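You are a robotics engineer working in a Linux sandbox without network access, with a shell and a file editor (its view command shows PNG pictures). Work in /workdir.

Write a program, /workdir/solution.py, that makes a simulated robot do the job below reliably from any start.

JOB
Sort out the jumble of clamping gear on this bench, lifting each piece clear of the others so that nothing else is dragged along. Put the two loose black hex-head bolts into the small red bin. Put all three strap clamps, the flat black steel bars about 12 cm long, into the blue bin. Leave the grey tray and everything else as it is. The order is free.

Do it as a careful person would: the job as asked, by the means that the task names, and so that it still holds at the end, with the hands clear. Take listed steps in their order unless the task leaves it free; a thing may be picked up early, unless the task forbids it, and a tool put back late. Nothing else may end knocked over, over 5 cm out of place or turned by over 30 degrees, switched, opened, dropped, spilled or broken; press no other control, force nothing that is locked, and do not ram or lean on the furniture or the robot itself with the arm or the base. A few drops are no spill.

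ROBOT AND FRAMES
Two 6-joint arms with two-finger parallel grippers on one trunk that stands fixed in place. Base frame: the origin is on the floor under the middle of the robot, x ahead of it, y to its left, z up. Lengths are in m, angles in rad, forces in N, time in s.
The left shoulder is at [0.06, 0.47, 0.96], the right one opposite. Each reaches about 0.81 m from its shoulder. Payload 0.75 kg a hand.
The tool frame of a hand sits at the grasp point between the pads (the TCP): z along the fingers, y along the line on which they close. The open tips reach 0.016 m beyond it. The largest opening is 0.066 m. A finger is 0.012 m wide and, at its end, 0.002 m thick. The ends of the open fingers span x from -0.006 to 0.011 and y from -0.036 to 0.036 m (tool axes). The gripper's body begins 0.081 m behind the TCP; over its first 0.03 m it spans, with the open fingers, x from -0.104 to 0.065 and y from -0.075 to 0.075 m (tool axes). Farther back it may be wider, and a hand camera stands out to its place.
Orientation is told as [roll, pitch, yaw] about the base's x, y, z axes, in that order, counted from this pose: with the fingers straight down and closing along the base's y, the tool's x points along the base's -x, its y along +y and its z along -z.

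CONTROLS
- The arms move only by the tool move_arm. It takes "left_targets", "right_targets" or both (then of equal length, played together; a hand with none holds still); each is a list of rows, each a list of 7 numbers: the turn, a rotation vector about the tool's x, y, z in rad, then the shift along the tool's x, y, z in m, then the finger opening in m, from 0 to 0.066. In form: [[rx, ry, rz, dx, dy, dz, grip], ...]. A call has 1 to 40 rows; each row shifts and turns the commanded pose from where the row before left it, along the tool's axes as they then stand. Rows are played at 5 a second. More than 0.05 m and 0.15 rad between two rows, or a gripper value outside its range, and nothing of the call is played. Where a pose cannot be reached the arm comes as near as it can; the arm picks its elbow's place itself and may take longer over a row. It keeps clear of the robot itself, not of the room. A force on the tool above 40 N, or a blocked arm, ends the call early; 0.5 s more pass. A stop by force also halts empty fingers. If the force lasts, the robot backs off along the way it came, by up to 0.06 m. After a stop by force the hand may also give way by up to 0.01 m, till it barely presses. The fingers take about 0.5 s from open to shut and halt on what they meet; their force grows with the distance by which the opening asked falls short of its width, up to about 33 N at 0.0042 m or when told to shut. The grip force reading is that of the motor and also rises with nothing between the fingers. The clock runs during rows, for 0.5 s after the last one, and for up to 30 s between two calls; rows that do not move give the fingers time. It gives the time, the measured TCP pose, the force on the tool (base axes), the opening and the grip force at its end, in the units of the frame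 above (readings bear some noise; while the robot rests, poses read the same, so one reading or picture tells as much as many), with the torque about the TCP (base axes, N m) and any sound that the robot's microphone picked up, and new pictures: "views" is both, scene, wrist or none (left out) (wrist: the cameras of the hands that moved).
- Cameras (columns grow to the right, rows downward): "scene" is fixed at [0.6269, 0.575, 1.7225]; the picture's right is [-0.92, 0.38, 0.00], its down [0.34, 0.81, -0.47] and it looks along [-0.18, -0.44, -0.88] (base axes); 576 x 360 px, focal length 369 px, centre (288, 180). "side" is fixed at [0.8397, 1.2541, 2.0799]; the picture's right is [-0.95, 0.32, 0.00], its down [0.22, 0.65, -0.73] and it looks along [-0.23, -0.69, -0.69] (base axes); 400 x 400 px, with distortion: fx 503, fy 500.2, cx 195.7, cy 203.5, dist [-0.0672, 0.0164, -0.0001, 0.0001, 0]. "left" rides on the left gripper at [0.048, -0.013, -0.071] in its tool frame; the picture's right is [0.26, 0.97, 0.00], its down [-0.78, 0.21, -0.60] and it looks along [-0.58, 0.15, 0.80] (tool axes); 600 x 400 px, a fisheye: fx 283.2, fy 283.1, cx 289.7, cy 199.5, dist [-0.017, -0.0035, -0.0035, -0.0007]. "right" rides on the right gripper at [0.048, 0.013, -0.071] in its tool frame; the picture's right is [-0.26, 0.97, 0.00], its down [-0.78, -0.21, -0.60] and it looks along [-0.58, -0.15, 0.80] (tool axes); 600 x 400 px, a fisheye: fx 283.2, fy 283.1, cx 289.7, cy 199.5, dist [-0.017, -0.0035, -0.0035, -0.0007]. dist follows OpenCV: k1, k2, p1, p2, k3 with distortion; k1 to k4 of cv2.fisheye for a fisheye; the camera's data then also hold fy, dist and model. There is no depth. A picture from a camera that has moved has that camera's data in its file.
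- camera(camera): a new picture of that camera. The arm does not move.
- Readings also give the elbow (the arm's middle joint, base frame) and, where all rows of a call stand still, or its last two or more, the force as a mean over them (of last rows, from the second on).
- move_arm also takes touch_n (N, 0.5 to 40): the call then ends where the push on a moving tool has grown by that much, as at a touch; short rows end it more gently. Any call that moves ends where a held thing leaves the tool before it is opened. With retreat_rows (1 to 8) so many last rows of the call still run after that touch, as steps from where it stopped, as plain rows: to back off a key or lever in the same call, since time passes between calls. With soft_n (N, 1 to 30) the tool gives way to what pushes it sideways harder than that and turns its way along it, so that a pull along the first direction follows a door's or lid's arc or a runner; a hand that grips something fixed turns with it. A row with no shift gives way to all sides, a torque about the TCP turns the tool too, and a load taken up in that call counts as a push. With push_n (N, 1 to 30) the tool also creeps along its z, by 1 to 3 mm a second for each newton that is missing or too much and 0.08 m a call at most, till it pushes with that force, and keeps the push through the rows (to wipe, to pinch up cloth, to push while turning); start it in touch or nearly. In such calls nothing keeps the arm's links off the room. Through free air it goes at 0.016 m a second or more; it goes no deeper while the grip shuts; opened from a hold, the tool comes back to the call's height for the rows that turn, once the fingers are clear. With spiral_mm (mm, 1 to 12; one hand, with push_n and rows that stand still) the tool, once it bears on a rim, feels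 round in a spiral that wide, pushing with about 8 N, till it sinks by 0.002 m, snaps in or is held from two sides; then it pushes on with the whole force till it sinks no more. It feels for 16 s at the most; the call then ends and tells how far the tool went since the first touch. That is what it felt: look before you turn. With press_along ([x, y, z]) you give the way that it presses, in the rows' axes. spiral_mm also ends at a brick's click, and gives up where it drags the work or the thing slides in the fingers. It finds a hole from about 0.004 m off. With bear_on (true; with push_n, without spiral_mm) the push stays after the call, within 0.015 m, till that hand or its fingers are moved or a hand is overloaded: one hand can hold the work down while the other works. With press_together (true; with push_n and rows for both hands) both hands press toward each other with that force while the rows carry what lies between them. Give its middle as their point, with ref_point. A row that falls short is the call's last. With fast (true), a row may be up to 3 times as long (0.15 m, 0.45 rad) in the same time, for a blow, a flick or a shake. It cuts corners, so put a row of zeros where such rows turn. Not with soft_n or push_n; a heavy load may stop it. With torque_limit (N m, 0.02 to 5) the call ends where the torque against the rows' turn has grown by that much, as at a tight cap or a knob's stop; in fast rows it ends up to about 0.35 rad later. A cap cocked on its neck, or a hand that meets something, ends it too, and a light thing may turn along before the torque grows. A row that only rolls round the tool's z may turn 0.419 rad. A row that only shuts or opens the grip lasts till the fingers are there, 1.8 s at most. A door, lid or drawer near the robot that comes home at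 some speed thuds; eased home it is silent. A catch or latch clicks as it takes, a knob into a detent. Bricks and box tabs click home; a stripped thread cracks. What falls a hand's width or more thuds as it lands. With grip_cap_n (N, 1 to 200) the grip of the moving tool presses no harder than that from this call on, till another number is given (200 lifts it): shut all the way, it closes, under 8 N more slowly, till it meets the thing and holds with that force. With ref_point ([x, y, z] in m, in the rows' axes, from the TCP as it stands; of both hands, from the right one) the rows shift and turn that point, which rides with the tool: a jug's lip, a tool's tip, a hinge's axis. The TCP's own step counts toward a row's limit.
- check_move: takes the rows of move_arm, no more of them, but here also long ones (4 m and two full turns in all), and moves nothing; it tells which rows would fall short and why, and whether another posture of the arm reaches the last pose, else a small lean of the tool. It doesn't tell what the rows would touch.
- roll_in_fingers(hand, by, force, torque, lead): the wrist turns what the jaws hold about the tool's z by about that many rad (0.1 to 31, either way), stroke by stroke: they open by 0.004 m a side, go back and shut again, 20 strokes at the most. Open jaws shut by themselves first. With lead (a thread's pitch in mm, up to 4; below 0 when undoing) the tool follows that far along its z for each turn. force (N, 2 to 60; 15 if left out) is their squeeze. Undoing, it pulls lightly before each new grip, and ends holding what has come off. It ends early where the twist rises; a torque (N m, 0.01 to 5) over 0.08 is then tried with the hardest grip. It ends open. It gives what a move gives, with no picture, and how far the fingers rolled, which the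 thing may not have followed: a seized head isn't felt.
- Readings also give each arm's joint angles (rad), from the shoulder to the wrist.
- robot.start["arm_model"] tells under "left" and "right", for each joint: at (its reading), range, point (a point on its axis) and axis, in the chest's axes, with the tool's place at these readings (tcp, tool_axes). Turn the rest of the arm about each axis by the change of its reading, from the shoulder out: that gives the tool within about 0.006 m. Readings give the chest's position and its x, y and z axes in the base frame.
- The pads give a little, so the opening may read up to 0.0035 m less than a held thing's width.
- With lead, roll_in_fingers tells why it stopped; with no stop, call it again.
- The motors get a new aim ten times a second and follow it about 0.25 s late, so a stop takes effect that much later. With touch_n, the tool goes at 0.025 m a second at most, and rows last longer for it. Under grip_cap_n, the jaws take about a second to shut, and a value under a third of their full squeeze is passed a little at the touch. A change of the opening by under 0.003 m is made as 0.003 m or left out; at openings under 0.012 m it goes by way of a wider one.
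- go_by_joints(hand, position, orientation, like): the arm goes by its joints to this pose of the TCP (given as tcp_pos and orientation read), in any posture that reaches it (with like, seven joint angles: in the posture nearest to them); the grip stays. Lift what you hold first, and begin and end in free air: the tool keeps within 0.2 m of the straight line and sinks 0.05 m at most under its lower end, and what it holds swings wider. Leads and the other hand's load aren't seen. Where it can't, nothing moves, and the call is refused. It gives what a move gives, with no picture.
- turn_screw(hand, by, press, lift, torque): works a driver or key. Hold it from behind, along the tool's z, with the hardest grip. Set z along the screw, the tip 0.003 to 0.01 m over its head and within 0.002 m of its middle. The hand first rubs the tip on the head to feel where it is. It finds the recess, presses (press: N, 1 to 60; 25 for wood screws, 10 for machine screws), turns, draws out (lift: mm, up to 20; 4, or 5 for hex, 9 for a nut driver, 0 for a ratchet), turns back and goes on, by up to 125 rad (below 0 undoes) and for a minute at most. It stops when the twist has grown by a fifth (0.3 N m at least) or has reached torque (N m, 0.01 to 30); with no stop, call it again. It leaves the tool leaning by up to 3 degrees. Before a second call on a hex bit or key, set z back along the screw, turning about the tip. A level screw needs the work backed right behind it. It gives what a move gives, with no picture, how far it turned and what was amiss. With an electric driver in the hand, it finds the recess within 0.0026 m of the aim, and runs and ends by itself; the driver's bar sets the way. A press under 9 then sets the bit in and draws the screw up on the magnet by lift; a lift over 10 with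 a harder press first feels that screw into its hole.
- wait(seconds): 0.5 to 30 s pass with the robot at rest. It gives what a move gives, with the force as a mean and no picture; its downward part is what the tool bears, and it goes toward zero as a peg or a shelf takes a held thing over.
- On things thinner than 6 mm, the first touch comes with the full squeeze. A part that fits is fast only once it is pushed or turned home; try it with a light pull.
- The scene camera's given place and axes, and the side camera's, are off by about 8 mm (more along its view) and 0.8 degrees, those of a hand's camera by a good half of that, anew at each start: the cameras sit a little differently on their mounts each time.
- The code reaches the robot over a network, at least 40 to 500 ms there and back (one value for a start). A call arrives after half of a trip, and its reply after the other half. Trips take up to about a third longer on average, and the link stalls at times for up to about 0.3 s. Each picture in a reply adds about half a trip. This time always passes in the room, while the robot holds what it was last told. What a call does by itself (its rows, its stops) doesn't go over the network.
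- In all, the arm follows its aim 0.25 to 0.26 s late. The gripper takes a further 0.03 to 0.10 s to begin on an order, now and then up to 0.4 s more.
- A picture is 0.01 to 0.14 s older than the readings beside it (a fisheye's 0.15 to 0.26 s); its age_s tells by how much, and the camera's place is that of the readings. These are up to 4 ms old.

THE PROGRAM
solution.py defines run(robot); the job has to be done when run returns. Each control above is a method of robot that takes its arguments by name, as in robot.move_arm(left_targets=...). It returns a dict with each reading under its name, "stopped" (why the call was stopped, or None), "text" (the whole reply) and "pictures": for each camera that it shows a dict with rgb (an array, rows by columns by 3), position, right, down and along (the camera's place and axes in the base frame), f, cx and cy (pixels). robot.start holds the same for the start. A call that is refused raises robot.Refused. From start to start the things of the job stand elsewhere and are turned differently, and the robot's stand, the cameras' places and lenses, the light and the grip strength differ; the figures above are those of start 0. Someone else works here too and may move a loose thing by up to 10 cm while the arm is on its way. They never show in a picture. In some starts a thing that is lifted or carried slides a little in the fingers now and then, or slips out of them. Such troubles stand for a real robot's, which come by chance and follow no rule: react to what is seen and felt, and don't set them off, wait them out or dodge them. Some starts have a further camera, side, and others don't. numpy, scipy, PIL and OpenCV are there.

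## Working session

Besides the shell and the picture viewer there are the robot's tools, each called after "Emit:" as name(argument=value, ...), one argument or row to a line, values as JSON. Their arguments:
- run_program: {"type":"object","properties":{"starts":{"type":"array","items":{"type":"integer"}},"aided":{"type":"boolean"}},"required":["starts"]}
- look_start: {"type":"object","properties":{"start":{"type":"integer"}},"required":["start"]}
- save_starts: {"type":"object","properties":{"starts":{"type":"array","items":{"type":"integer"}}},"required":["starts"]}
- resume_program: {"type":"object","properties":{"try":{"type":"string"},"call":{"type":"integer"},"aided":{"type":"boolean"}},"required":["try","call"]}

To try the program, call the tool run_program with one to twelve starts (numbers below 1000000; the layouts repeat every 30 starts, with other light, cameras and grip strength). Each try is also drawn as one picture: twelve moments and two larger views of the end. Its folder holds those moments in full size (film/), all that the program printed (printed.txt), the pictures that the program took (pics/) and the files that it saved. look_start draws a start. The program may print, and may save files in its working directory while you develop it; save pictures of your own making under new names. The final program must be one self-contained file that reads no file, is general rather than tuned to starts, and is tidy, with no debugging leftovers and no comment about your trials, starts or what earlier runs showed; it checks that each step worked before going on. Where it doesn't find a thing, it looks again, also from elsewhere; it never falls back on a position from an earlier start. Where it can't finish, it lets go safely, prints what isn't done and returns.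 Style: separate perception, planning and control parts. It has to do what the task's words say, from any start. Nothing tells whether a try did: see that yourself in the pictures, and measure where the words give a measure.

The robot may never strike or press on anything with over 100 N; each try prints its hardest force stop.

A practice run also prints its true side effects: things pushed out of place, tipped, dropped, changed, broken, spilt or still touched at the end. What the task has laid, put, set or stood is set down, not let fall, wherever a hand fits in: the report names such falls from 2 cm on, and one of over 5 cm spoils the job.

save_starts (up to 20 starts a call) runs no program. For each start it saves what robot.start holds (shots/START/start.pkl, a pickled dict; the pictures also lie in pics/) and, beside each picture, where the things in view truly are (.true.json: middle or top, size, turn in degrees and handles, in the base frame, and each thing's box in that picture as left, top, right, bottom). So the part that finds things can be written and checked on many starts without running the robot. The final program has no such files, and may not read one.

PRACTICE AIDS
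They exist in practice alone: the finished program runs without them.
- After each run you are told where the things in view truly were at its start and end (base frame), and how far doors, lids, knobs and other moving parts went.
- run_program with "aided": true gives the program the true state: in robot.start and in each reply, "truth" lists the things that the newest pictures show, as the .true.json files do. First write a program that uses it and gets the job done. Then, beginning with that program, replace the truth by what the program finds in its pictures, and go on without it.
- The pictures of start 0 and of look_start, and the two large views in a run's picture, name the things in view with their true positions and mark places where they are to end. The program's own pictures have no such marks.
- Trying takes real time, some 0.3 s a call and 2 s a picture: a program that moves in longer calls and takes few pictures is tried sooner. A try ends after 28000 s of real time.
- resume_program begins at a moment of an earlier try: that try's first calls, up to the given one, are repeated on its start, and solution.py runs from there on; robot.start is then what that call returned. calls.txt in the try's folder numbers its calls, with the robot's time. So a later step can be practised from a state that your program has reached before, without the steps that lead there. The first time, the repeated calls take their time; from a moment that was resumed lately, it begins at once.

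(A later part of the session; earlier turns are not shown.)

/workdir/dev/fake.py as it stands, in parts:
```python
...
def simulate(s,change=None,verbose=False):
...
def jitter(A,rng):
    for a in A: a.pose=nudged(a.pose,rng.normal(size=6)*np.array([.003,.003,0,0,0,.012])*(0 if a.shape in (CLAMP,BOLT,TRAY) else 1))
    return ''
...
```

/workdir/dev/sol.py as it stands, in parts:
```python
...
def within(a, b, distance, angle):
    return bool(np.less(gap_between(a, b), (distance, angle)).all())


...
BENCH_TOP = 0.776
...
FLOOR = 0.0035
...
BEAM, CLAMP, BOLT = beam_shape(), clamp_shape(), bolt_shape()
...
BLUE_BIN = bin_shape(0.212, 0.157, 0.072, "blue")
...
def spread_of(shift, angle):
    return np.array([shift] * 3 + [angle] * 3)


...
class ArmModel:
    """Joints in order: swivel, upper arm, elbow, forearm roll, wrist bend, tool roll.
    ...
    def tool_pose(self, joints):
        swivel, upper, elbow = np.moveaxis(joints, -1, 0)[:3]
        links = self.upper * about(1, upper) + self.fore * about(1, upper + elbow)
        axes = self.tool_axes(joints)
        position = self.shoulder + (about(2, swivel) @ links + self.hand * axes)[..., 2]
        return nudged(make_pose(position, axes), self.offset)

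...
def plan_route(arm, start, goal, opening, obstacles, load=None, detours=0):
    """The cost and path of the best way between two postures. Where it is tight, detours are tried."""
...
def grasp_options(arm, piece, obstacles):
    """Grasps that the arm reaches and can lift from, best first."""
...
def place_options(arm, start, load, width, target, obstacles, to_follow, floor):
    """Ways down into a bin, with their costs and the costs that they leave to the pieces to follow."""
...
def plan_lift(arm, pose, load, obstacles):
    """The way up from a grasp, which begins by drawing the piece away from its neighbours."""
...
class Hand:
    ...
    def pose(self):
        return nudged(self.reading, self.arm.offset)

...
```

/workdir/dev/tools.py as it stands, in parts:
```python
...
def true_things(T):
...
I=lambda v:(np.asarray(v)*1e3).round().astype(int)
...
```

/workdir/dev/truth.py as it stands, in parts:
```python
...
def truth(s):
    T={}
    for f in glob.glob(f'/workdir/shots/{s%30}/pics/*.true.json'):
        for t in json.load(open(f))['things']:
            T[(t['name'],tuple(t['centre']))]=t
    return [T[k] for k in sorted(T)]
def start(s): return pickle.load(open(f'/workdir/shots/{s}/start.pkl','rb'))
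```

```bash
cd /workdir && cat src/90_job.py src/50_scene.py
```

```text
# --------------------------------------------------------------------------------------
# The job
# --------------------------------------------------------------------------------------

MOST_STEPS = 120
MOST_SURVEYS = 6
MOST_PICKS = 8  # of one piece
MOST_DELIVERIES = 4  # after one pick


class Job:
    """Chooses what to do next. Each kind of step tells whether there was anything for it to do."""

    def __init__(self, robot):
        self.robot, pictures = robot, robot.start["pictures"]
        hands = [Hand(robot, side) for side in ("left", "right")]
        eyes = [HandCamera(hand.side, pictures[hand.side], hand.reading, hand.width) for hand in hands]
        self.fixed_cameras = [Camera(name, pictures[name]) for name in ("scene", "side") if name in pictures]
        self.scene = scene = Scene(self.fixed_cameras + eyes)
        self.workers = [Worker(hand, eye, scene) for hand, eye in zip(hands, eyes)]
        self.active, self.set_back = self.workers[0], False
        self.targets = dict.fromkeys(scene.clamps, scene.blue_bin) | dict.fromkeys(scene.bolts, scene.red_bin)
        self.picks, self.searches = dict.fromkeys(scene.pieces, 0), dict.fromkeys(scene.pieces, 0)
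        self.surveys, self.viewpoints, self.deliveries, self.delivered = 0, [], 0, set()

    def undone(self):
        return [piece for piece, target in self.targets.items() if not lies_in(piece, target)]

    def to_follow(self, piece):
        return sum(other.shape is piece.shape and other is not piece for other in self.undone())

    def workers_near(self, place):
        """Both arms, with the nearer one first. The one at work has a head start."""
        return sorted(self.workers, key=lambda worker: (np.linalg.norm(worker.arm.shoulder - place)
                                                        - 0.15 * (worker is self.active)))

    def call_out(self, worker):
        """Gives the room over the bench to one arm."""
        for other in self.workers:
            if other is not worker:
                other.park()
        self.active = worker
        return worker

    def find_fixtures(self):
        self.scene.find_fixtures()
        for worker in self.workers:
            worker.arm.offset = worker.camera.offset

    def survey(self):
        """Looks for missing large things with all cameras, then again from other places."""
        if all(thing.pose is not None for thing in self.scene.fixtures):
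            self.surveys = 0
            return False
        if self.surveys >= (1 if self.active.hand.load else MOST_SURVEYS):
            return False
        self.surveys += 1
        if self.surveys == 2:
            self.call_out(self.active).park()
        elif self.surveys > 2:
            worker = self.call_out(self.workers[self.surveys % 2])
            half = shifted(WORK_AREA, (0, np.copysign(0.25, worker.arm.shoulder[1]), 0))
            worker.face(spots_around(half, (0.25, 0.25), 0.08), self.viewpoints)
        for camera in self.fixed_cameras:
            camera.take(self.robot.camera(camera=camera.name)["pictures"][camera.name])
        for worker in self.workers:
            worker.take_picture()
        self.find_fixtures()
        return True

    def seek(self, thorough):
        """Looks for a missing piece: at first near where it should be, and later all around."""
        for piece in self.scene.pieces:
            lead = self.scene.tray.pose if piece.last_seen is None else piece.last_seen
            if piece.pose is None and lead is not None and self.searches[piece] <= thorough:
                self.searches[piece] += 1
                everywhere = thorough and piece not in self.delivered
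                for spots, walled in self.scene.areas_around(lead[:3, 3])[:None if everywhere else 2]:
                    if self.search_area(piece, spots, 0.5 if walled else 0.56):
                        self.searches[piece] = 0
                        break
                return True
        return False

    def search_area(self, piece, spots, least_score):
        """Looks at an area from several places, and tells whether the piece was found."""
        near, other = self.workers_near(spots.mean(0))
        if np.linalg.norm(other.arm.shoulder - spots.mean(0)) > 0.7:
            other = near
        viewpoints = []
        for worker in (near, near, near, other):
            if self.call_out(worker).face(spots[::len(spots) // 40], viewpoints):
                worker.look()
                if len(viewpoints) > 1:
                    self.scene.find_pieces(worker.camera, spots, least_score, tilting=len(viewpoints) > 2)
            if piece.pose is not None:
                return True
        return False

    def choose(self):
        """The piece to take next, with its arm and grasp: high ones first, then from far to near."""
        pieces = [piece for piece in self.undone() if piece.pose is not None
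                  and self.targets[piece].pose is not None and self.picks[piece] < MOST_PICKS]
        for choice, layer in itertools.product((0, 1), from_the_top(pieces)):
            options = []
            for piece in layer:
                target = self.targets[piece]
                worker = self.workers_near(target.pose[:3, 3])[choice]
                grasp = plan_grasp(worker.arm, worker.hand.joints, piece, target,
                                   self.scene.obstacles(piece), self.to_follow(piece))
                if grasp:
                    reach = np.linalg.norm(piece.pose[:3, 3] - worker.arm.shoulder)
                    order = bool(grasp.ease_out), -reach if piece.shape.heavy else grasp.cost
                    options.append((order, worker, piece, grasp))
            if options:
                return min(options, key=lambda option: option[0])[1:]
        return None

    def pick(self):
        if not (chosen := self.choose()):
            return False
        worker, piece, grasp = chosen
        self.picks[piece] += 1
        self.deliveries = 0
        self.delivered.discard(piece)
        self.call_out(worker).take(piece, grasp)
        if grasp.ease_out and self.picks[piece] <= MOST_PICKS // 2:
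            worker.ease_out(grasp.ease_out)
        else:
            worker.lift()
        return True

    def unload(self):
        """Brings the held piece into its bin; failing that, back into the tray or just down."""
        worker, load = self.active, self.active.hand.load
        if not load:
            return False
        self.deliveries += 1
        if self.deliveries <= MOST_DELIVERIES:
            worker.deliver(self.targets[load.piece], self.to_follow(load.piece))
            self.delivered.add(load.piece)
        elif self.deliveries == MOST_DELIVERIES + 1:
            worker.deliver(self.scene.tray, 0)
        else:
            worker.put_down_here()
        return True

    def recover(self):
        if not self.set_back:
            return False
        self.scene.stir(self.active.hand.pose[:3, 3])
        self.active.get_clear()
        self.set_back = False
        return True

    def withdraw(self):
        self.call_out(self.active).park()
        return False

    def repeat(self, steps, most):
        """Again and again, takes the first of the steps that has anything to do."""
        for _ in range(most):
            try:
                if not any(step() for step in steps):
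                    return
            except (Setback, self.robot.Refused) as setback:
                print(f"Setback: {setback}")
                self.set_back = True

    def run(self):
        self.find_fixtures()
        self.repeat([self.recover, self.survey, self.unload, lambda: self.seek(False), self.pick,
                     lambda: self.seek(True)], MOST_STEPS)
        self.repeat([self.recover, self.unload, self.withdraw], 3 * MOST_DELIVERIES)
        for piece in self.undone():
            print(f"Not done: a {piece.name} is not seen in the {self.targets[piece].name}.")


def run(robot):
    Job(robot).run()
# --------------------------------------------------------------------------------------
# Perception: the scene, kept up to date picture by picture
# --------------------------------------------------------------------------------------

FOUND_SPREADS = {OVERHEAD: level_spread(0.03, 0.05), CONTAINER: level_spread(0.03, 0.1),
                 PIECE: level_spread(0.003, 0.05)}


def levelled(pose):
    return make_pose((*pose[:2, 3], BENCH_TOP), about(2, np.arctan2(pose[1, 0], pose[0, 0])))


def settled(shape, pose):
    """The pose in which a piece comes to rest when it is let go just above the floor."""
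    lie = max(shape.lies, key=lambda lie: lie[2, :3] @ pose[2, :3])
    return levelled(pose @ inverse(lie)) @ lie


def facing(pose, other):
    """A container's pose, turned half round if that brings it nearer to another."""
    return pose @ make_pose(axes=about(2, np.pi * (pose[:3, 0] @ other[:3, 0] < 0)))


def spots_in(container, step):
    return spots_around(container.pose, container.shape.half - 0.012, step)


def lies_in(thing, container):
    if thing.pose is None or container.pose is None or container.shape.rank != CONTAINER:
        return False
    place = (inverse(container.pose) @ thing.pose)[:3, 3]
    return bool((np.abs(place) < (*container.shape.half - WALL, container.shape.height + 0.005)).all())


class Camera(Thing):
    """A fixed camera with its newest view."""

    def __init__(self, name, picture):
        self.view, self.mount, self.spread = View(picture), np.eye(4), spread_of(0.008, 0.014)
        super().__init__(name, pose=self.view.pose)

    def take(self, picture):
        self.view = View(picture)
        self.view.pose = self.pose @ self.mount


class HandCamera(Camera):
    """A camera that rides on a tool. Its pose is the true pose of that tool."""

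    def __init__(self, side, picture, reading, width):
        super().__init__(side, picture)
        self.mount = find_mount(self.view, inverse(reading) @ self.view.pose, width)
        self.pose, self.reading, self.spread = reading, reading, spread_of(0.006, 0.05)
        self.view.pose = reading @ self.mount
        self.hide(finger_shape(width), np.eye(4))

    @property
    def offset(self):
        """The twist from the tool's reading to its true pose."""
        return twist_between(self.reading, self.pose)

    def hide(self, shape, pose):
        self.view.clear = self.view.clear & ~self.view.cover(shape.solids, inverse(self.mount) @ pose, 4)

    def advance(self, picture, reading, width, load):
        """Takes a new view, and tells how much doubt the way to it has added."""
        shift, angle = gap_between(self.reading, reading)
        travel = min(shift + 0.1 * angle, 0.3)
        self.pose, self.reading = nudged(reading, self.offset), reading
        self.view = View(picture)
        self.hide(finger_shape(width), np.eye(4))
        if load:
            self.view.pose = self.mount
            load.pose = find_in_fingers(self.view, load.shape, load.pose, -self.pose[2, :3])
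            self.hide(load.shape, load.pose)
        self.view.pose = self.pose @ self.mount
        return spread_of(0.001 + 0.01 * travel, 0.005 + 0.06 * travel)


class Scene:
    """What is on the bench. A thing whose place is not known has no pose."""

    def __init__(self, cameras):
        self.beam, self.tray = Thing("tapping arm", BEAM), Thing("tray", TRAY)
        self.blue_bin, self.red_bin = Thing("blue bin", BLUE_BIN), Thing("red bin", RED_BIN)
        self.clamps = [Thing("strap clamp", CLAMP) for _ in range(3)]
        self.bolts = [Thing("bolt", BOLT) for _ in range(2)]
        self.containers = [self.tray, self.blue_bin, self.red_bin]
        self.fixtures, self.pieces = [self.beam] + self.containers, self.clamps + self.bolts
        self.cameras, self.recent = cameras, []
        self.estimate = Estimate(cameras + self.fixtures + self.pieces)
        for camera in cameras:
            self.estimate.loosen(camera, camera.spread)

    def known(self, but=None):
        return [t for t in self.fixtures + self.pieces if t.pose is not None and t is not but]

    def obstacles(self, but=None):
        if self.beam.pose is None:
            return self.known(but)
        return self.known(but) + [Thing(self.beam.name, BEAM, self.beam.pose @ SECOND_BEAM)]

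    def lose(self, thing):
        """Notes that a thing is gone from its place, with all that lay in it."""
        thing.contents = {piece: inverse(thing.pose) @ piece.pose
                          for piece in self.pieces if lies_in(piece, thing)}
        for lost in [thing, *thing.contents]:
            lost.last_seen, lost.pose = lost.pose, None
        self.recent = []

    def place(self, thing, pose):
        """Notes where a thing has been found, with all that lay in it."""
        pose = facing(pose, thing.last_seen) if thing.contents else pose
        self.estimate.place(thing, pose, FOUND_SPREADS[thing.shape.rank])
        for piece, inside in thing.contents.items():
            self.place(piece, pose @ inside)

    def stir(self, place):
        """Allows for the things around a place having been nudged by a hand."""
        self.recent = []
        for thing in self.known(self.beam):
            if np.linalg.norm(thing.pose[:3, 3] - place) < 0.17:
                self.estimate.loosen(thing, level_spread(0.002, 0.002 / thing.shape.radius))

    def register(self, camera, things):
        """Sets a camera and some things right by the camera's newest view."""
        camera.view.pose = camera.pose @ camera.mount
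        outlines = {thing: outline_of(camera.view, thing, self.known()) for thing in things}
        if sum(len(outline.points) for outline in outlines.values()) >= 20:
            guess = self.estimate.aim(camera, outlines.values())
            shown = [thing for thing in things if len(outlines[thing].points)]
            self.estimate.absorb(camera, guess, shown, self.known())

    def register_afresh(self, saved, things):
        """Sets all cameras right, beginning from the estimate before the things were found."""
        poses = {thing: thing.pose for thing in things if thing.pose is not None}
        self.estimate.restore(saved)
        for thing, pose in poses.items():
            self.place(thing, pose)
        for camera in self.cameras:
            self.register(camera, self.known())
        for camera in self.cameras:
            camera.view.pose = camera.pose @ camera.mount

    def find_fixtures(self):
        """Looks for the missing large things in the newest views of all cameras."""
        saved, self.recent = self.estimate.saved(), [camera.view for camera in self.cameras]
        missing = [thing for thing in self.fixtures if thing.pose is None]
        for thing in missing:
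            if thing in self.containers:
                thing.pose = self.vote(thing.shape)
                self.register_afresh(saved, missing)
        for thing in [thing for thing in missing if thing.pose is None] + missing:
            centre, half = (WORK_AREA, WORK_HALF) if thing.pose is None else (thing.pose, (0.1, 0.1))
            search = Search(self.recent, thing.shape, centre[:3, 3], self.known(thing))
            found = search.candidates(spots_around(centre, half, thing.shape.step))
            found.append((0.38 if thing.pose is None else search.judge(thing.pose)[0], thing.pose))
            thing.pose = max(found, key=lambda candidate: candidate[0])[1]
        self.register_afresh(saved, missing)
        self.recent = []

    def vote(self, shape):
        """The pose on which views agree best, although their cameras are not yet set right."""
        spots = spots_around(WORK_AREA, WORK_HALF, shape.step)
        loose = [self.estimate.doubt(camera)[3, 3] > 0.02 ** 2 for camera in self.cameras]
        lists = [Search([camera.view], shape, WORK_AREA[:3, 3], self.known()).candidates(spots, tilting)
                 for camera, tilting in zip(self.cameras, loose)]

        def alike(a, b):
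            twist = twist_between(a, b)
            return np.linalg.norm(twist[:3]) < 0.06 and (twist[5] + 0.25) % np.pi < 0.5

        def votes(pose):
            return sum(max((score ** 4 for score, other in found if alike(pose, other)), default=0)
                       for found in lists)

        tallies = [(votes(pose) + score ** 4 * (0.1 if tilting else 0.5), pose)
                   for tilting, found in zip(loose, lists) for score, pose in found]
        tally, pose = max(tallies, key=lambda entry: entry[0], default=(0, None))
        return levelled(pose) if tally ** 0.25 > 0.55 else None

    def see(self, camera):
        """Takes in the newest view of a hand's camera, and follows what has been moved."""
        saved = self.estimate.saved()
        self.register(camera, self.known())
        doubted = [thing for thing in self.known(self.beam) if self.support(thing, camera.view) < 0.55]
        if doubted:
            self.estimate.restore(saved)
            doubted += [piece for piece in self.pieces for thing in doubted if lies_in(piece, thing)]
            self.register(camera, [thing for thing in self.known() if thing not in doubted])
            for thing in self.known():
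                if thing in doubted and thing.pose is not None:
                    self.trace(thing, camera)
        self.recent = self.recent[-4:] + [camera.view]

    def support(self, thing, view):
        """How well a view bears a thing out; fully, if it shows too little of it to tell."""
        outline = outline_of(view, thing, self.known())
        distance = np.linalg.norm(view.pose[:3, 3] - thing.pose[:3, 3])
        least_share, most_distance = (0.45, 0.25) if thing in self.pieces else (0.25, 0.45)
        if outline.share_in_view < least_share or distance > most_distance:
            return 1.0
        return support([outline.match(1.5)], 0.65)

    def trace(self, thing, camera):
        """Looks for a thing around the place where a view fails to show it."""
        view, shape = camera.view, thing.shape
        if self.support(thing, view) < 0.55:
            search = Search([view], shape, thing.pose[:3, 3], self.known(thing))
            spots = spots_around(levelled(thing.pose), (0.12, 0.12), shape.step)
            for container in self.containers:
                if shape.rank == PIECE and lies_in(thing, container):
                    spots = spots_in(container, shape.step)
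            score, pose = max(search.candidates(spots, shape.rank == CONTAINER), default=(0, None),
                              key=lambda found: found[0] + 0.08 * within(found[1], thing.pose, 0.02, 0.3))
            if score > max(search.judge(thing.pose)[0] + 0.1, 0.55):
                self.lose(thing)
                self.place(thing, pose if shape.rank == PIECE else levelled(pose))
            elif self.support(thing, view) < 0.38:
                self.lose(thing)
        if thing.pose is not None:
            self.register(camera, [thing])

    def areas_around(self, lead):
        """Spots where a piece may lie, area by area from a place on, and whether each has walls."""
        lead = np.r_[lead[:2], BENCH_TOP]
        areas = [(spots_in(thing, BOLT.step), True) for thing in self.containers if thing.pose is not None]
        for centre in lead + box((0, -0.2, 0.2), (0, -0.2, 0.2), [0]):
            if (np.abs(centre - WORK_AREA[:3, 3])[:2] < WORK_HALF).all():
                areas.append((spots_around(make_pose(centre), (0.11, 0.11), BOLT.step), False))
        return sorted(areas, key=lambda area: np.linalg.norm(area[0] - lead, axis=1).min() - 0.015 * area[1])

    def find_pieces(self, camera, spots, least, tilting=False):
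        """Looks for the missing pieces in the recent views, taking the clearest first."""
        while missing := {piece.shape: piece for piece in self.pieces if piece.pose is None}:
            found = [(*candidate, piece) for shape, piece in missing.items() for candidate in
                     Search(self.recent[::-1], shape, spots.mean(0), self.known()).candidates(spots, tilting)]
            score, pose, piece = max(found, key=lambda entry: entry[0], default=(0, None, None))
            if score < least:
                break
            self.place(piece, pose)
            self.trace(piece, camera)
```

```bash
cd /workdir && cat dev/fake.py dev/f3.sh dev/f2.sh dev/t15.py dev/t16.py dev/build.sh
```

```text
"""kinematic harness: real Job logic + planners, perfect perception. usage: fake.py mode starts..."""
from tools import *
import sol,time,io,contextlib
PC=sol.plan_carry
class R:
    class Refused(Exception): pass
def simulate(s,change=None,verbose=False):
    r=R(); r.start=start(s); job=Job(r); sc=job.scene; A=true_things(truth(s)); info=dict(beam=1,q3=9,picks=0,bin=1,piece=1,lean=0,tilt=0,cost=[]); 
    if change: info['change']=change(A,np.random.default_rng(s))
    def ff():
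        for t in sc.fixtures+sc.pieces:
            a=next(a for a in A if a.shape is t.shape); A.remove(a); t.pose=a.pose
    sc.find_fixtures=ff
    for w in job.workers:
        def mk(w):
            h=w.hand
            def follow(path,pace=BRISK,may_touch=False):
                if h.load and may_touch and lowest(h.arm.tool_pose(path[-1])@h.load.pose,h.load.shape.corners)<BENCH_TOP+.002: return .005*UP
                p=dense(h.paced(path,pace)); h.joints=p[-1]; h.reading=h.motors.tool_pose(p[-1])
                if not h.load and h.opening>0: h.width=h.opening
                P=h.arm.swept(p,hand_points(h.width,h.load)); g=lambda t:t.shape.bulk.distance(carry(inverse(t.pose),P),.05).min(-1)
                b=np.min([BEAM.distance(carry(inverse(shifted(B,np.r_[d,0])),P),.05).min(-1) for d in [(0,0)] for B in (sc.beam.pose,sc.beam.pose@SECOND_BEAM)],0)
                if b.min()<b[0]-.001: info[h.side]=min(info.get(h.side,1),b.min())
                info['q3']=min(info['q3'],p[:,2].min()); info['bin']=min(info['bin'],g(sc.blue_bin).min(),g(sc.red_bin).min())
                for t in sc.pieces:
                    if lies_in(t,job.targets[t]) and h.load: info['piece']=min(info['piece'],g(t).min())
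                if h.load: info['lean']=max(info['lean'],np.arccos((h.arm.tool_pose(p)@h.load.pose@inverse(h.load.lie))[:,2,2].min().clip(-1,1)))
                if verbose: print('  ',h.side,len(p),I(h.pose[:3,3]),I(p[-1]),I(b.min()))
                return np.zeros(3)
            def grip(o): h.opening=o; h.width=o or w.gw
            h.follow,h.grip=follow,grip; w.look=lambda:None; tk=w.take; lg=w.let_go
            def take(p,g):
                if verbose: print('take',I(p.pose[:3,3]),(p.pose@g.pose)[2,:2],I([g.opening,g.depth]))
                w.gw=g.width; info['picks']+=1; info['cost'].append(round(float(g.cost),1)); tk(p,g)
            def let_go(): info['tilt']=max(info['tilt'],np.arccos((h.pose@h.load.pose@inverse(h.load.lie))[2,2].clip(-1,1))); lg()
            w.take,w.let_go=take,let_go
            if change: w.camera.pose=nudged(w.camera.pose,np.random.default_rng(s).normal(size=6)*spread_of(.003,.04))
        mk(w)
    def pc(*a,**k):
        r=PC(*a,**k)
        if job.active.hand.load and (not info['cost'] or not isinstance(info['cost'][-1],str)): info['cost'].append('%.0f'%r[0] if r else '-')
        return r
    sol.plan_carry=pc
    o=io.StringIO(); t0=time.time()
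    with contextlib.redirect_stdout(sys.stdout if verbose else o): job.run()
    print(s,'beam %d,%d q3 %.2f bin %d pc %d lean %.2f tilt %.2f'%(1e3*info.get('left',.05),1e3*info.get('right',.05),info['q3'],1e3*info['bin'],1e3*info['piece'],info['lean'],info['tilt']),''.join('>'+c if isinstance(c,str) else ' %.0f'%c for c in info['cost']),info.get('change',''),'%.0fs'%(time.time()-t0),*sorted({l[:42] for l in o.getvalue().splitlines()}),flush=True)
    return job
def mover(shapes):
    def f(A,rng):
        tray=next(a for a in A if a.shape is TRAY); t=rng.choice([a for a in A if a.shape in shapes])
        for _ in range(200):
            d=np.r_[ring(rng.uniform(.03,.1),1,rng.uniform(0,6.3))[0],0]; p=shifted(t.pose,d); c=carry(p,t.shape.corners)-tray.pose[:3,3]
            if c[:,0].min()<-.103 or abs(c[:,1]).max()>.45: continue
            if all(a.shape.distance(carry(inverse(a.pose)@shifted(p,.004*UP),t.shape.points),.01).min()>.002 for a in A if a is not t): break
        else: return 'none'
        t.pose=p; return t.name[:9]+str(I(d[:2]))
    return f
def jitter(A,rng):
    for a in A: a.pose=nudged(a.pose,rng.normal(size=6)*np.array([.003,.003,0,0,0,.012])*(0 if a.shape in (CLAMP,BOLT,TRAY) else 1))
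    return ''
if __name__=='__main__':
    ch={'n':None,'j':jitter,'bin':mover([BLUE_BIN]),'red':mover([RED_BIN]),'piece':mover([CLAMP,BOLT])}[sys.argv[1]]
    for s in map(int,sys.argv[2:]): simulate(s,ch)
#!/bin/bash
# f3.sh mode starts... : harness on two cores
cd /workdir; dev/build.sh dev/sol.py; cd dev; export OMP_NUM_THREADS=1; m=$1; shift
echo "$@" | xargs -n1 -P2 python3 fake.py $m 2>&1 | sort -n -s -k1,1
#!/bin/bash
# f2.sh mode a b : harness on starts a..b on two cores
cd /workdir; dev/build.sh dev/sol.py; cd dev; export OMP_NUM_THREADS=1
python3 fake.py $1 $(seq $2 2 $3) > /tmp/f1 2>&1 & python3 fake.py $1 $(seq $(($2+1)) 2 $3) > /tmp/f2 2>&1; wait; cat /tmp/f1 /tmp/f2 | sort -n -s -k1,1
from fake import *
s=int(sys.argv[1]); A=true_things(truth(s)); arm=ArmModel(start(s),'left'); B=next(a for a in A if a.shape is BLUE_BIN)
p=max([a for a in A if a.shape is CLAMP],key=lambda a:a.pose[0,3]); obs=[a for a in A if a is not p]; tried=[]
for g in grasp_options(arm,p,obs):
    if any(within(g.pose,o,.012,.13) for o in tried): continue
    tried.append(g.pose); pose=p.pose@g.pose; q=plan_lift(arm,pose,g.load,obs)[-1]; t0=time.time()
    c,l,w=place_options(arm,q,g.load,g.width,B,obs,2,BENCH_TOP+FLOOR); i=np.argmin(c+l); t1=time.time()
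    print('%.1f'%g.cost,pose[2,:2].round(2),q.round(1),'min %.1f best %.1f+%.1f'%(c.min(),c[i],l[i]),w[i,0].round(1),'route %.1f'%plan_route(arm,q,w[i,0],g.width,obs,g.load)[0],'%.1fs'%(t1-t0))
    if len(tried)>int(sys.argv[2]): break
from fake import *
s=int(sys.argv[1]); A=true_things(truth(s)); arm=ArmModel(start(s),'left'); B=next(a for a in A if a.shape is BLUE_BIN); beam=next(a for a in A if a.shape is BEAM)
p=max([a for a in A if a.shape is CLAMP],key=lambda a:a.pose[0,3]); obs=[a for a in A if a is not p]
g=next(g for g in grasp_options(arm,p,obs) if (p.pose@g.pose)[2,0]>.6); q=plan_lift(arm,p.pose@g.pose,g.load,obs)[-1]
c,l,w=place_options(arm,q,g.load,g.width,B,obs,2,BENCH_TOP+FLOOR); pts=hand_points(g.width,g.load)
print([(round(c[i],1),round(plan_route(arm,q,w[i,0],g.width,obs,g.load)[0],1)) for i in np.argsort(c+l)[:8]])
i=np.argmin(c+l)
for det in (0,):
  cost,path=plan_route(arm,q,w[i,0],g.width,obs,g.load,det); S=arm.swept(path,pts); d=BEAM.distance(carry(inverse(beam.pose),S),.05); print(cost)
  for k in range(0,len(path),len(path)//12): j=d[k].argmin(); P=arm.tool_pose(path[k]); print(path[k].round(2),I(P[:3,3]),I(lowest(P,pts)),(P@g.load.pose)[2,:2].round(2),I(d[k,j]),I(pts[j]) if j<len(pts) else 'fore')
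#!/bin/bash
# build.sh OUT [extra files]
cd /workdir; out=$1; shift
python3 - "$out" "$@" <<'P'
import sys,glob
parts=[open(f).read().strip('\n') for f in sorted(glob.glob('src/*.py'))+sys.argv[2:]]
open(sys.argv[1],'w').write('\n\n\n'.join(parts)+'\n')
P
```

```bash
cd /workdir && export OMP_NUM_THREADS=1 && dev/build.sh dev/sol.py && cd dev && cat > t17.py <<'E'
from fake import *
s=int(sys.argv[1]); simulate(s,jitter if sys.argv[2]=='j' else None,True)
E
(python3 t17.py 8 j > /tmp/a8 2>&1 &) ; python3 t17.py 5 j > /tmp/a5 2>&1; head -24 /tmp/a8; echo; grep -v '^   left [0-9] ' /tmp/a5 | head -24
```

```text
   right 18 [ 457 -413  933] [ 150  420 1500    0 1222  150] 50
take [538 -28 797] [-0.596  0.238] [44 16]
   left 41 [536 -10 885] [-662 1168  512 -498  991 1130] 43
   left 6 [536 -10 857] [-662 1194  556 -523  930 1172] 50
   left 7 [536 -10 816] [-662 1248  588 -558  856 1228] 50
   left 9 [529 -15 866] [-675 1248  396 -462 1083 1057] 50
   left 43 [724 103 943] [-531 1250  354  268  512 -332] 22
   left 16 [728 220 910] [-453 1251  331  493  898 -859] 22
   left 10 [728 220 853] [-453 1293  438  561  769 -960] 33
   left 5 [728 220 830] [-453 1324  452  588  731 -996] 38
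   left 2 [728 220 826] [ -453  1330   453   592   725 -1002] 42
   left 2 [728 220 826] [ -453  1330   453   592   725 -1002] 42
   left 7 [728 220 910] [-453 1251  331  493  898 -859] 33
take [475 -28 797] [ 0.414 -0.238] [44 21]
   left 41 [473 -22 881] [ -803  1062   658  -222  1024 -2269] 25
   left 6 [473 -22 852] [ -803  1089   702  -233   954 -2250] 50
   left 8 [473 -22 809] [ -803  1145   741  -251   862 -2221] 50
   left 10 [478 -28 859] [ -804  1145   564  -218  1055 -2279] 50
   left 53 [680  83 943] [-560 1145  473   59  634  408] 24
   left 43 [677 270 898] [-371 1145  438  236 1187 2529] 26
   left 9 [677 270 843] [-371 1146  630  266  966 2465] 50
   left 5 [677 270 820] [-371 1174  652  276  918 2448] 50
   left 2 [677 270 816] [-371 1179  655  278  910 2445] 50
   left 2 [677 270 816] [-371 1179  655  278  910 2445] 50

   right 19 [ 424 -297  936] [ 450  420 1500    0 1222  450] 29
take [275  72 797] [0.519 0.12 ] [44 21]
   left 27 [276  79 878] [ -880   442  1814  -757   609 -1894] 50
   left 14 [271  73 859] [ -902   608  1557  -494   945 -2269] 50
   left 19 [464 172 895] [ -449   608  1471  -632   846 -1910] 12
   left 10 [439 241 916] [ -327   608  1364  -487  1298 -2167] 12
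   left 18 [533 274 894] [ -206   608  1500  -724   759 -1687] 18
   left 11 [573 276 864] [ -183   742  1417  -851   668 -1504] 18
   left 12 [533 274 894] [ -206   608  1500  -724   759 -1687] 18
   left 33 [460 526 936] [ 150  420 1500    0 1222  150] 17
take [278 -29 791] [ 0.241 -0.198] [27 14]
   right 42 [279 -29 879] [1188  993  776 -198 1653  205] 26
   right 8 [279 -29 836] [1188 1041  832 -197 1550  225] 46
   right 7 [279 -29 796] [1188 1100  859 -198 1466  242] 50
   right 9 [279 -29 846] [1188 1028  822 -197 1573  221] 50
   right 21 [ 229 -154  909] [1188  629 1371 -197 1629  210] 39
   right 28 [ 326 -202  879] [ 644  407 1765  357  952 1426] 27
   right 10 [ 326 -202  822] [ 644  529 1818  412  790 1341] 50
   right 5 [ 326 -202  800] [ 644  584 1829  441  730 1302] 50
   right 2 [ 326 -202  796] [ 644  594 1830  446  720 1294] 50
   right 2 [ 326 -202  796] [ 644  594 1830  446  720 1294] 50
   right 7 [ 326 -202  879] [ 644  407 1765  357  952 1426] 50
take [336 -23 791] [ 0.241 -0.198] [27 14]
   right 54 [336 -23 879] [1152  928  901 -369 1376 -637] 20
```

```bash
cd /workdir && cat src/20_models.py
```

```text
# --------------------------------------------------------------------------------------
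# Shapes of the things and of the hand
# --------------------------------------------------------------------------------------

BENCH_TOP = 0.776
WALL = 0.0034  # from a bin's outline to its inner face
LIP = 0.0038  # how far its rim stands out
FLOOR = 0.0035
FULL_OPENING = 0.066
GRIP_POINT = np.array([0.003, 0.0, 0.009])  # the middle of the pads, in the tool's frame


def prism(profile, ys):
    """The corners of a profile in the x-z plane, drawn out along y."""
    return [(x, y, z) for x, z in profile for y in ys]


def ring(radius, count, phase=0.0):
    angles = phase + np.arange(count) * 2 * np.pi / count
    return radius * np.c_[np.cos(angles), np.sin(angles)]


def rectangle(half_x, half_y):
    """Each side's two ends and its outward normal, at height zero."""
    corners = np.array([(1, -1, 0), (1, 1, 0), (-1, 1, 0), (-1, -1, 0)]) * [half_x, half_y, 0]
    return [(a, b, unit(a + b)) for a, b in zip(corners, np.roll(corners, -1, 0))]


def bin_shape(length, width, height, tint):
    """An open box, with its origin under the middle of its floor."""
    x, y, top = length / 2, width / 2, height * UP
    solids, edges = [box((-x + WALL, x - WALL), (-y + WALL, y - WALL), (-0.002, 0.001))], []
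    for (a, b, out), (c, d, _), (e, f, _) in zip(
            *(rectangle(x - inset, y - inset) for inset in (-LIP, WALL, 0.001))):
        solids.append([c, d, e, f] + [corner + top for corner in (a, b, c, d)])
        back = unit(a - b)
        edges += [(a + top, b + top, UP, out), (c + top, d + top, UP, UP), (e, f, out, -UP),
                  (e, e + top, out, back), (c + FLOOR * UP, d + FLOOR * UP, -out, -out)]
    shape = Shape(solids, length / 22, tint, edges)
    shape.half, shape.height = np.array([x, y]), height
    shape.rank, shape.step, shape.yaw_range = CONTAINER, 0.008 + length / 20, (0, np.pi)
    shape.core = box((-0.88, 0.88), (-0.85, 0.85), (0.15, 0.9)) * (x, y, height)
    return shape


def beam_shape():
    """A tapping arm's white beam, along x, with its origin on the bench under its free end."""
    def column(*levels):
        return [(x - 0.6, y, z) for radius, z in levels for x, y in ring(radius, 12)]

    def body(part):
        return [(x, side * y, z) for x, y, top in part for side in (-1, 1) for z in (0.249, top)]

    stations = [(-0.646, 0.012, 0.364), (-0.633, 0.033, 0.364), (-0.612, 0.046, 0.364),
                (-0.535, 0.046, 0.398), (-0.17, 0.046, 0.398), (-0.135, 0.043, 0.372),
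                (-0.04, 0.04, 0.372), (-0.014, 0.028, 0.372), (-0.003, 0.01, 0.372)]
    solids = [body(stations[:6]), body(stations[5:]), column((0.07, 0.0), (0.07, 0.012)),
              column((0.041, 0.012), (0.028, 0.09)), column((0.021, 0.09), (0.021, 0.215))]
    edges = [(a, b, n, m) for corners in solids for a, b, n, m in Solid(corners).edges()
             if not (a[0] == b[0] == stations[5][0] or 0 < a[2] == b[2] < 0.24)]
    face = np.array([0.0, -1.0, 0.0])
    screen = prism([(-0.536, 0.293), (-0.332, 0.293), (-0.332, 0.396), (-0.536, 0.396)], [-0.048])
    edges += [(a, b, face, face) for a, b in zip(screen, np.roll(screen, -1, 0))]
    shape = Shape(solids, 0.02, "light", edges)
    shape.polarity, shape.play = np.digitize(shape.points[:, 2], (0.09, 0.24)) - 1, 0.002
    shape.core = box(np.linspace(-0.61, -0.05, 9), [0.0], [0.275])
    shape.yaw_range = (0.5 * np.pi, 1.5 * np.pi)  # its column stands at the back
    keep_out = [(x * 1.02 + 0.007, side * (y + 0.007), z)
                for x, y, _ in stations for side in (-1, 1) for z in (0.242, 0.8)]
    shape.bulk, shape.margin = Shape([column((0.05, 0.0), (0.04, 0.24)), keep_out], 0.1), 0.027
    return shape


def piece_shape(solids, spacing, attitudes):
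    shape = Shape(solids, spacing, "steel")
    heights = FLOOR - 0.0005 - (attitudes[:, 2] @ shape.corners.T).min(1)
    shape.rank, shape.step = PIECE, spacing + 0.002
    shape.lies = make_pose(np.outer(heights, UP), attitudes)
    return shape


def clamp_shape():
    """A strap clamp standing on its straight edge, nose along x, about its centre of mass."""
    profile = np.array([(-0.062, 0.0), (0.062, 0.0), (0.062, 0.0222), (0.0335, 0.0338),
                        (-0.0195, 0.0396), (-0.062, 0.034)]) - (-0.0025, 0.0175)
    attitudes = about(0, np.array([0.0, 0.5, -0.5]) * np.pi)
    shape = piece_shape([prism(profile, (-0.0095, 0.0095))], 0.005, attitudes)
    shape.core = box(np.linspace(-0.05, 0.055, 4), [0.0], (-0.009, 0.006))
    shape.waist, shape.heavy = box([0.0], (-0.01, 0.01), (-0.0175, 0.0203)), True
    return shape


def bolt_shape():
    """A hex-head bolt pointing along x, about its centre of mass."""
    head = [(x, y, z) for x in (-0.023, -0.013) for y, z in ring(0.0134, 6)]
    shank = [(x, y, z) for x in (-0.0135, 0.037) for y, z in ring(0.0075, 10)]
    shape = piece_shape([head, shank], 0.004, about(1, np.array([0.08, -np.pi / 2])))
    shape.core = np.vstack([box(np.linspace(-0.008, 0.032, 4), [0], [0]), box([-0.018], (-0.008, 0.008), [0])])
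    shape.waist, shape.heavy = box((-0.027, 0.037), (-0.0075, 0.0075), (-0.005, 0.005)), False
    return shape


def finger_shape(opening):
    """Both fingers in the tool's frame, as the hand's camera sees them."""
    solids, edges = [], []
    for side in (-1, 1):
        def at(*points):
            return (np.array(points) * 1e-3 + (0, opening / 2, 0)) * (1, side, 1)

        tip_top, tip_low, tip_back = (8.3, 0.1, 15.7), (-1.2, -0.3, 14.8), (7.8, 1.6, 17.1)
        knee, knee_back, heel = (18.4, 6.1, -38.6), (19, 24.8, -38), (-24.5, 6.2, -49.9)
        window = (2, 1.7, -2.2)
        face = (0, -side, -0.1)
        edges += [(*at(tip_top, tip_low), face, (0, 0, 1)),
                  (*at(tip_low, heel), face, (-1, 0, 0.3)),
                  (*at(tip_back, knee_back), (1, 0, 0), (0, side, 0.4)),
                  (*at(tip_top, knee), face, face),
                  (*at(window, (10.6, 6.1, -45.5)), face, face),
                  (*at(window, (-17.2, 6.9, -56.3)), face, face)]
        shoulder = [(19, -39), (27, -47), (28, -55), (24, -62), (-28, -62), (-26, -50)]
        solids += [at(tip_top, tip_low, tip_back, knee, knee_back, heel, (-24, 28, -50)),
                   at(*prism(shoulder, (6, 31))),
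                   at(*box((-28, 23), (7, 40), (-62, -90)))]
    return Shape(solids, 0.003, "dark", edges)


def hand_shape():
    """The rail, both cameras and the wrist, in the tool's frame."""
    spare_camera = [(-0.04, -0.115), (-0.102, -0.095), (-0.112, -0.117), (-0.075, -0.135), (-0.04, -0.13)]
    return Shape([box((-0.04, 0.02), (-0.06, 0.06), (-0.081, -0.125)),
                  prism(spare_camera, (-0.022, 0.022)),
                  prism([(0.039, -0.077), (0.055, -0.066), (0.065, -0.081), (0.049, -0.093)], (-0.024, 0.024)),
                  box((-0.03, 0.03), (-0.035, 0.035), (-0.125, -0.225))], 0.011)


HAND, FINGER = hand_shape(), Shape([solid.corners for solid in finger_shape(0.0).solids[3:]], 0.009)
BEAM, CLAMP, BOLT = beam_shape(), clamp_shape(), bolt_shape()
SECOND_BEAM = make_pose((0.636, 0.266, 0.0), about(2, -0.165))  # the bench bears a pair of them
TRAY = bin_shape(0.252, 0.182, 0.035, "grey")
RED_BIN = bin_shape(0.132, 0.102, 0.060, "red")
BLUE_BIN = bin_shape(0.212, 0.157, 0.072, "blue")
```

```bash
cd /workdir/dev && export OMP_NUM_THREADS=1 && cat > t15.py <<'E'
from fake import *
s=int(sys.argv[1]); A=true_things(truth(s)); arm=ArmModel(start(s),'left'); B=next(a for a in A if a.shape is BLUE_BIN)
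if len(sys.argv)>3: jitter(A,np.random.default_rng(s)); arm.offset=np.random.default_rng(s).normal(size=6)*spread_of(.003,.04)
print(I(B.pose[:3,3]),B.pose[:2,0].round(2),I(arm.offset))
p=max([a for a in A if a.shape is CLAMP],key=lambda a:a.pose[0,3]); obs=[a for a in A if a is not p]; tried=[]
for g in grasp_options(arm,p,obs):
    if any(within(g.pose,o,.012,.13) for o in tried): continue
    tried.append(g.pose); pose=p.pose@g.pose; q=plan_lift(arm,pose,g.load,obs)[-1]; t0=time.time()
    c,l,w=place_options(arm,q,g.load,g.width,B,obs,2,BENCH_TOP+FLOOR)
    if not len(c): print('none'); continue
    i=np.argmin(c+l); t1=time.time()
    print('%.1f'%g.cost,pose[2,:2].round(2),q.round(1),'min %.1f best %.1f+%.1f'%(c.min(),c[i],l[i]),w[i,0].round(1),I(arm.tool_pose(w[i,-1])[:2,3]),'route %.1f'%plan_route(arm,q,w[i,0],g.width,obs,g.load)[0],'%.1fs'%(t1-t0))
    if len(tried)>int(sys.argv[2]): break
E
python3 t15.py 8 8 j > /tmp/a & python3 t15.py 8 8; wait; cat /tmp/a
```

```text
[707 224 776] [-0.98  0.17] [0 0 0 0 0 0]
3.0 [-0.6   0.24] [-0.7  1.3  0.4 -0.4  1.   1.1] min 5.1 best 5.1+7.3 [-0.4  1.3  0.3  0.3  0.8 -0.5] [747 255] route 2.7 0.1s
3.3 [ 0.6  -0.24] [-0.7  1.2  0.5 -0.4  1.  -2.1] min 5.1 best 5.1+7.3 [-0.5  1.2  0.3  0.4  1.1  2.4] [702 223] route 2.5 0.1s
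3.3 [-0.51  0.24] [-0.7  1.2  0.4 -0.3  1.   1. ] min 4.6 best 4.6+6.8 [-0.3  1.2  0.4 -0.1  0.9  0.2] [728 225] route 1.8 0.1s
3.5 [ 0.51 -0.24] [-0.7  1.2  0.5 -0.3  1.  -2.1] min 3.9 best 4.0+6.5 [-0.4  1.2  0.3  0.3  1.2  2.5] [694 257] route 2.9 0.1s
3.9 [-0.69  0.12] [-0.7  1.3  0.4 -0.6  1.   1.1] min 12.4 best 12.4+9.0 [-0.5  1.3  0.3  0.7  0.8 -1.1] [733 181] route 2.8 0.1s
4.3 [ 0.61 -0.12] [-0.7  1.3  0.4 -0.5  1.1 -2.1] min 8.7 best 8.7+9.0 [-0.5  1.3  0.3  0.5  0.9  2.3] [721 215] route 3.9 0.1s
4.6 [ 0.69 -0.12] [-0.7  1.3  0.4 -0.6  1.  -2. ] min 11.5 best 11.5+9.0 [-0.1  1.3  0.3 -0.9  1.2 -1.7] [687 240] route 1.1 0.1s
[710 229 776] [-0.99  0.16] [ -5  -4  -4 -14 -93  -8]
4.6 [-0.6   0.24] [-0.7  1.2  0.4 -0.5  1.1  1.1] min 8.4 best 8.4+9.0 [-0.5  1.3  0.3  0.5  0.9 -0.9] [728 220] route 1.5 0.1s
4.6 [-0.68  0.24] [-0.7  1.3  0.4 -0.6  1.   1.1] min 9.3 best 9.3+9.0 [-0.5  1.3  0.3  0.6  0.8 -0.9] [742 223] route 1.8 0.1s
none
5.6 [ 0.6  -0.24] [-0.7  1.2  0.4 -0.5  1.1 -2. ] min 10.8 best 10.8+9.0 [-0.1  1.2  0.3 -0.7  1.4 -1.6] [650 266] route 0.6 0.1s
5.9 [ 0.68 -0.24] [-0.7  1.3  0.4 -0.6  1.  -2. ] min 12.6 best 12.6+9.0 [-0.1  1.3  0.3 -0.8  1.4 -1.6] [650 251] route 1.3 0.1s
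```

```bash
cd /workdir/dev && export OMP_NUM_THREADS=1 && python3 t15.py 5 24 j > /tmp/a & cd /workdir/dev; OMP_NUM_THREADS=1 python3 t15.py 5 24; wait; head -12 /tmp/a
```

```text
[598 275 776] [1.   0.07] [0 0 0 0 0 0]
0.0 [0.22 0.  ] [-0.9  0.7  1.3 -0.2  1.1 -2.4] min 91.3 best 91.3+9.0 [-0.3  0.7  1.2 -0.3  1.1 -1.5] [538 266] route 137.2 0.4s
0.2 [0.43 0.  ] [-0.8  0.7  1.4 -0.4  1.  -2.3] min 14.8 best 14.8+9.0 [-0.2  0.7  1.3 -0.5  1.  -1.8] [536 268] route 49.2 0.3s
0.2 [0.   0.12] [-1.   0.8  1.1  0.1  1.3  0.5] min 161.1 best 161.1+9.0 [-0.3  0.8  1.  -0.   1.2 -0. ] [569 271] route 229.6 0.3s
0.2 [ 0.   -0.12] [-1.   0.8  1.2  0.1  1.2 -2.6] min 142.2 best 142.2+9.0 [-0.3  0.8  1.  -0.   1.2 -0. ] [564 272] route 271.7 0.3s
0.2 [-0.22  0.12] [-1.   0.7  1.3 -0.   1.   0.6] min 114.3 best 114.3+9.0 [-0.5  0.7  1.2  0.3  1.1 -1.9] [538 267] route 132.3 0.5s
0.3 [ 0.32 -0.12] [-0.9  0.7  1.4 -0.1  1.  -2.4] min 34.7 best 34.7+9.0 [-0.3  0.7  1.3 -0.3  1.  -2.1] [536 267] route 46.4 0.3s
0.4 [-0.11  0.  ] [-0.9  0.8  1.2 -0.1  1.2  0.7] min 135.3 best 135.3+9.0 [-0.3  0.8  1.  -0.   1.2 -0. ] [568 271] route 231.2 0.3s
0.5 [-0.22 -0.12] [-1.1  0.9  1.   0.2  1.5 -2.7] min 271.1 best 271.1+9.0 [-0.2  1.2  0.4 -0.2  1.3  1.7] [660 274] route 408.5 0.3s
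0.6 [-0.42  0.12] [-0.9  0.7  1.4 -0.2  0.9  0.8] min 64.2 best 64.2+9.0 [-0.2  0.7  1.4 -0.7  0.9  2.1] [537 262] route 66.7 0.3s
0.6 [-0.32  0.  ] [-0.9  0.7  1.3 -0.2  1.   0.8] min 113.1 best 113.1+9.0 [-0.3  0.7  1.2 -0.4  1.1  1.8] [577 264] route 130.2 0.3s
0.7 [ 0.11 -0.24] [-1.   0.7  1.3  0.2  1.1 -2.7] min 89.8 best 89.8+9.0 [-0.3  0.7  1.2 -0.   1.1  2.9] [562 273] route 120.7 0.3s
0.7 [-0.11  0.24] [-1.   0.7  1.3  0.2  1.1  0.5] min 113.9 best 113.9+9.0 [-0.3  0.7  1.1 -0.   1.2  3. ] [556 310] route 163.5 0.3s
0.7 [0.11 0.24] [-1.1  0.8  1.1  0.3  1.3  0.4] min 204.1 best 204.1+9.0 [-0.3  0.8  0.9 -0.   1.3 -0. ] [567 308] route 282.7 0.5s
0.7 [0.22 0.12] [-1.1  0.9  0.9  0.2  1.5  0.5] min 277.0 best 277.0+9.0 [-0.2  1.2  0.4 -0.2  1.3 -1.5] [662 279] route 401.0 0.3s
0.8 [-0.11 -0.24] [-1.1  0.8  1.1  0.3  1.3 -2.7] min 169.6 best 169.6+9.0 [-0.3  0.8  1.  -0.   1.3 -0. ] [566 236] route 344.5 0.3s
0.8 [-0.31  0.24] [-1.   0.7  1.4  0.   0.9  0.6] min 95.5 best 95.5+9.0 [-0.5  0.7  1.3  0.5  0.9 -2.2] [538 266] route 103.1 0.3s
0.8 [0.31 0.24] [-1.1  1.   0.9  0.4  1.6  0.4] min 279.9 best 279.9+9.0 [-0.2  1.   0.8 -0.5  1.  -1.2] [662 280] route 385.8 0.5s
0.9 [ 0.52 -0.12] [-0.9  0.7  1.5 -0.3  0.9 -2.2] min 4.1 best 4.1+7.0 [-0.2  0.7  1.4 -0.6  0.9 -1.9] [576 271] route 12.1 0.2s
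0.9 [-0.31 -0.24] [-1.1  1.   0.9  0.4  1.5 -2.8] min 282.5 best 282.5+9.0 [-0.4  1.   0.7  0.2  1.1 -0.5] [632 252] route 390.9 0.3s
0.9 [0.52 0.12] [-0.8  0.7  1.4 -0.5  1.  -2.1] min 5.8 best 5.8+8.3 [-0.2  0.7  1.3 -0.6  1.  -1.8] [577 271] route 85.8 0.3s
1.1 [-0.42 -0.12] [-0.8  0.7  1.3 -0.4  1.1  0.9] min 98.3 best 98.3+9.0 [-0.2  0.8  1.2 -0.5  1.1  1.8] [537 262] route 139.7 0.3s
1.3 [-0.52  0.  ] [-0.8  0.7  1.4 -0.5  0.9  1. ] min 49.4 best 49.4+9.0 [-0.2  0.7  1.4 -0.8  0.9  2.2] [537 263] route 76.9 0.4s
1.4 [0.61 0.  ] [-0.8  0.7  1.4 -0.6  0.9 -2.1] min 4.1 best 4.1+7.8 [-0.2  0.7  1.4 -1.   0.7 -1.4] [576 271] route 4.2 0.2s
1.7 [-0.51 -0.24] [-1.1  1.1  0.6  0.4  1.8 -2.8] min 276.4 best 276.4+9.0 [-0.6  1.1  0.5  0.6  1.8 -1.8] [536 259] route 367.5 0.2s
1.7 [-0.42 -0.12] [-1.1  1.1  0.7  0.3  1.8 -2.7] min 279.4 best 279.4+9.0 [-0.5  1.1  0.5  0.4  1.5 -2.1] [619 266] route 390.1 0.3s
[595 280 776] [1.   0.06] [-2 -4 -1 17 45  4]
0.1 [0.32 0.  ] [-0.9  0.7  1.4 -0.2  1.  -2.3] min 51.8 best 51.8+9.0 [-0.3  0.7  1.3 -0.4  1.  -1.5] [535 273] route 112.9 0.4s
0.2 [ 0.   -0.12] [-1.   0.8  1.2  0.1  1.2 -2.6] min 139.8 best 139.8+9.0 [-0.3  0.8  1.1 -0.   1.2  0. ] [561 278] route 301.7 0.3s
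0.2 [0.   0.12] [-1.   0.8  1.2  0.1  1.2  0.5] min 158.4 best 158.4+9.0 [-0.3  0.8  1.1 -0.   1.2  0. ] [566 276] route 258.7 0.3s
0.2 [ 0.22 -0.12] [-1.   0.7  1.4 -0.   1.  -2.5] min 67.6 best 67.6+9.0 [-0.3  0.7  1.2  0.   1.   2.9] [556 315] route 139.1 0.3s
0.3 [-0.22  0.12] [-1.   0.7  1.3 -0.   1.   0.6] min 112.3 best 112.3+9.0 [-0.3  0.7  1.2 -0.3  1.   1.7] [533 266] route 140.2 0.3s
0.4 [ 0.42 -0.12] [-0.9  0.6  1.5 -0.2  0.9 -2.3] min 5.0 best 5.0+7.5 [-0.2  0.6  1.4 -0.5  0.9 -1.9] [574 275] route 52.3 0.3s
0.5 [0.52 0.  ] [-0.8  0.7  1.4 -0.5  0.9 -2.2] min 4.9 best 5.0+7.0 [-0.2  0.7  1.4 -0.9  0.7 -1.5] [573 276] route 47.3 0.3s
0.7 [0.11 0.  ] [-0.9  0.8  1.2 -0.   1.2 -2.5] min 141.7 best 141.7+9.0 [-0.3  0.8  1.1 -0.   1.2  3. ] [561 241] route 308.3 0.3s
0.7 [ 0.11 -0.24] [-1.   0.7  1.3  0.2  1.  -2.7] min 83.1 best 83.1+9.0 [-0.3  0.7  1.2  0.   1.   3. ] [557 315] route 153.9 0.4s
0.7 [0.11 0.24] [-1.1  0.8  1.2  0.3  1.3  0.4] min 205.9 best 205.9+9.0 [-0.3  0.8  1.  -0.   1.3  0. ] [567 276] route 322.6 0.4s
0.7 [-0.11  0.24] [-1.   0.7  1.3  0.2  1.   0.5] min 107.4 best 107.4+9.0 [-0.3  0.7  1.2 -0.   1.1  3. ] [554 316] route 200.1 0.3s
```

```bash
cd /workdir; ls shots/5 shots/5/pics | head -30
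```

```text
shots/5:
pics
start.pkl

shots/5/pics:
000_left.json
000_left.png
000_left.true.json
000_right.json
000_right.png
000_right.true.json
000_scene.json
000_scene.png
000_scene.true.json
000_side.json
000_side.png
000_side.true.json
```

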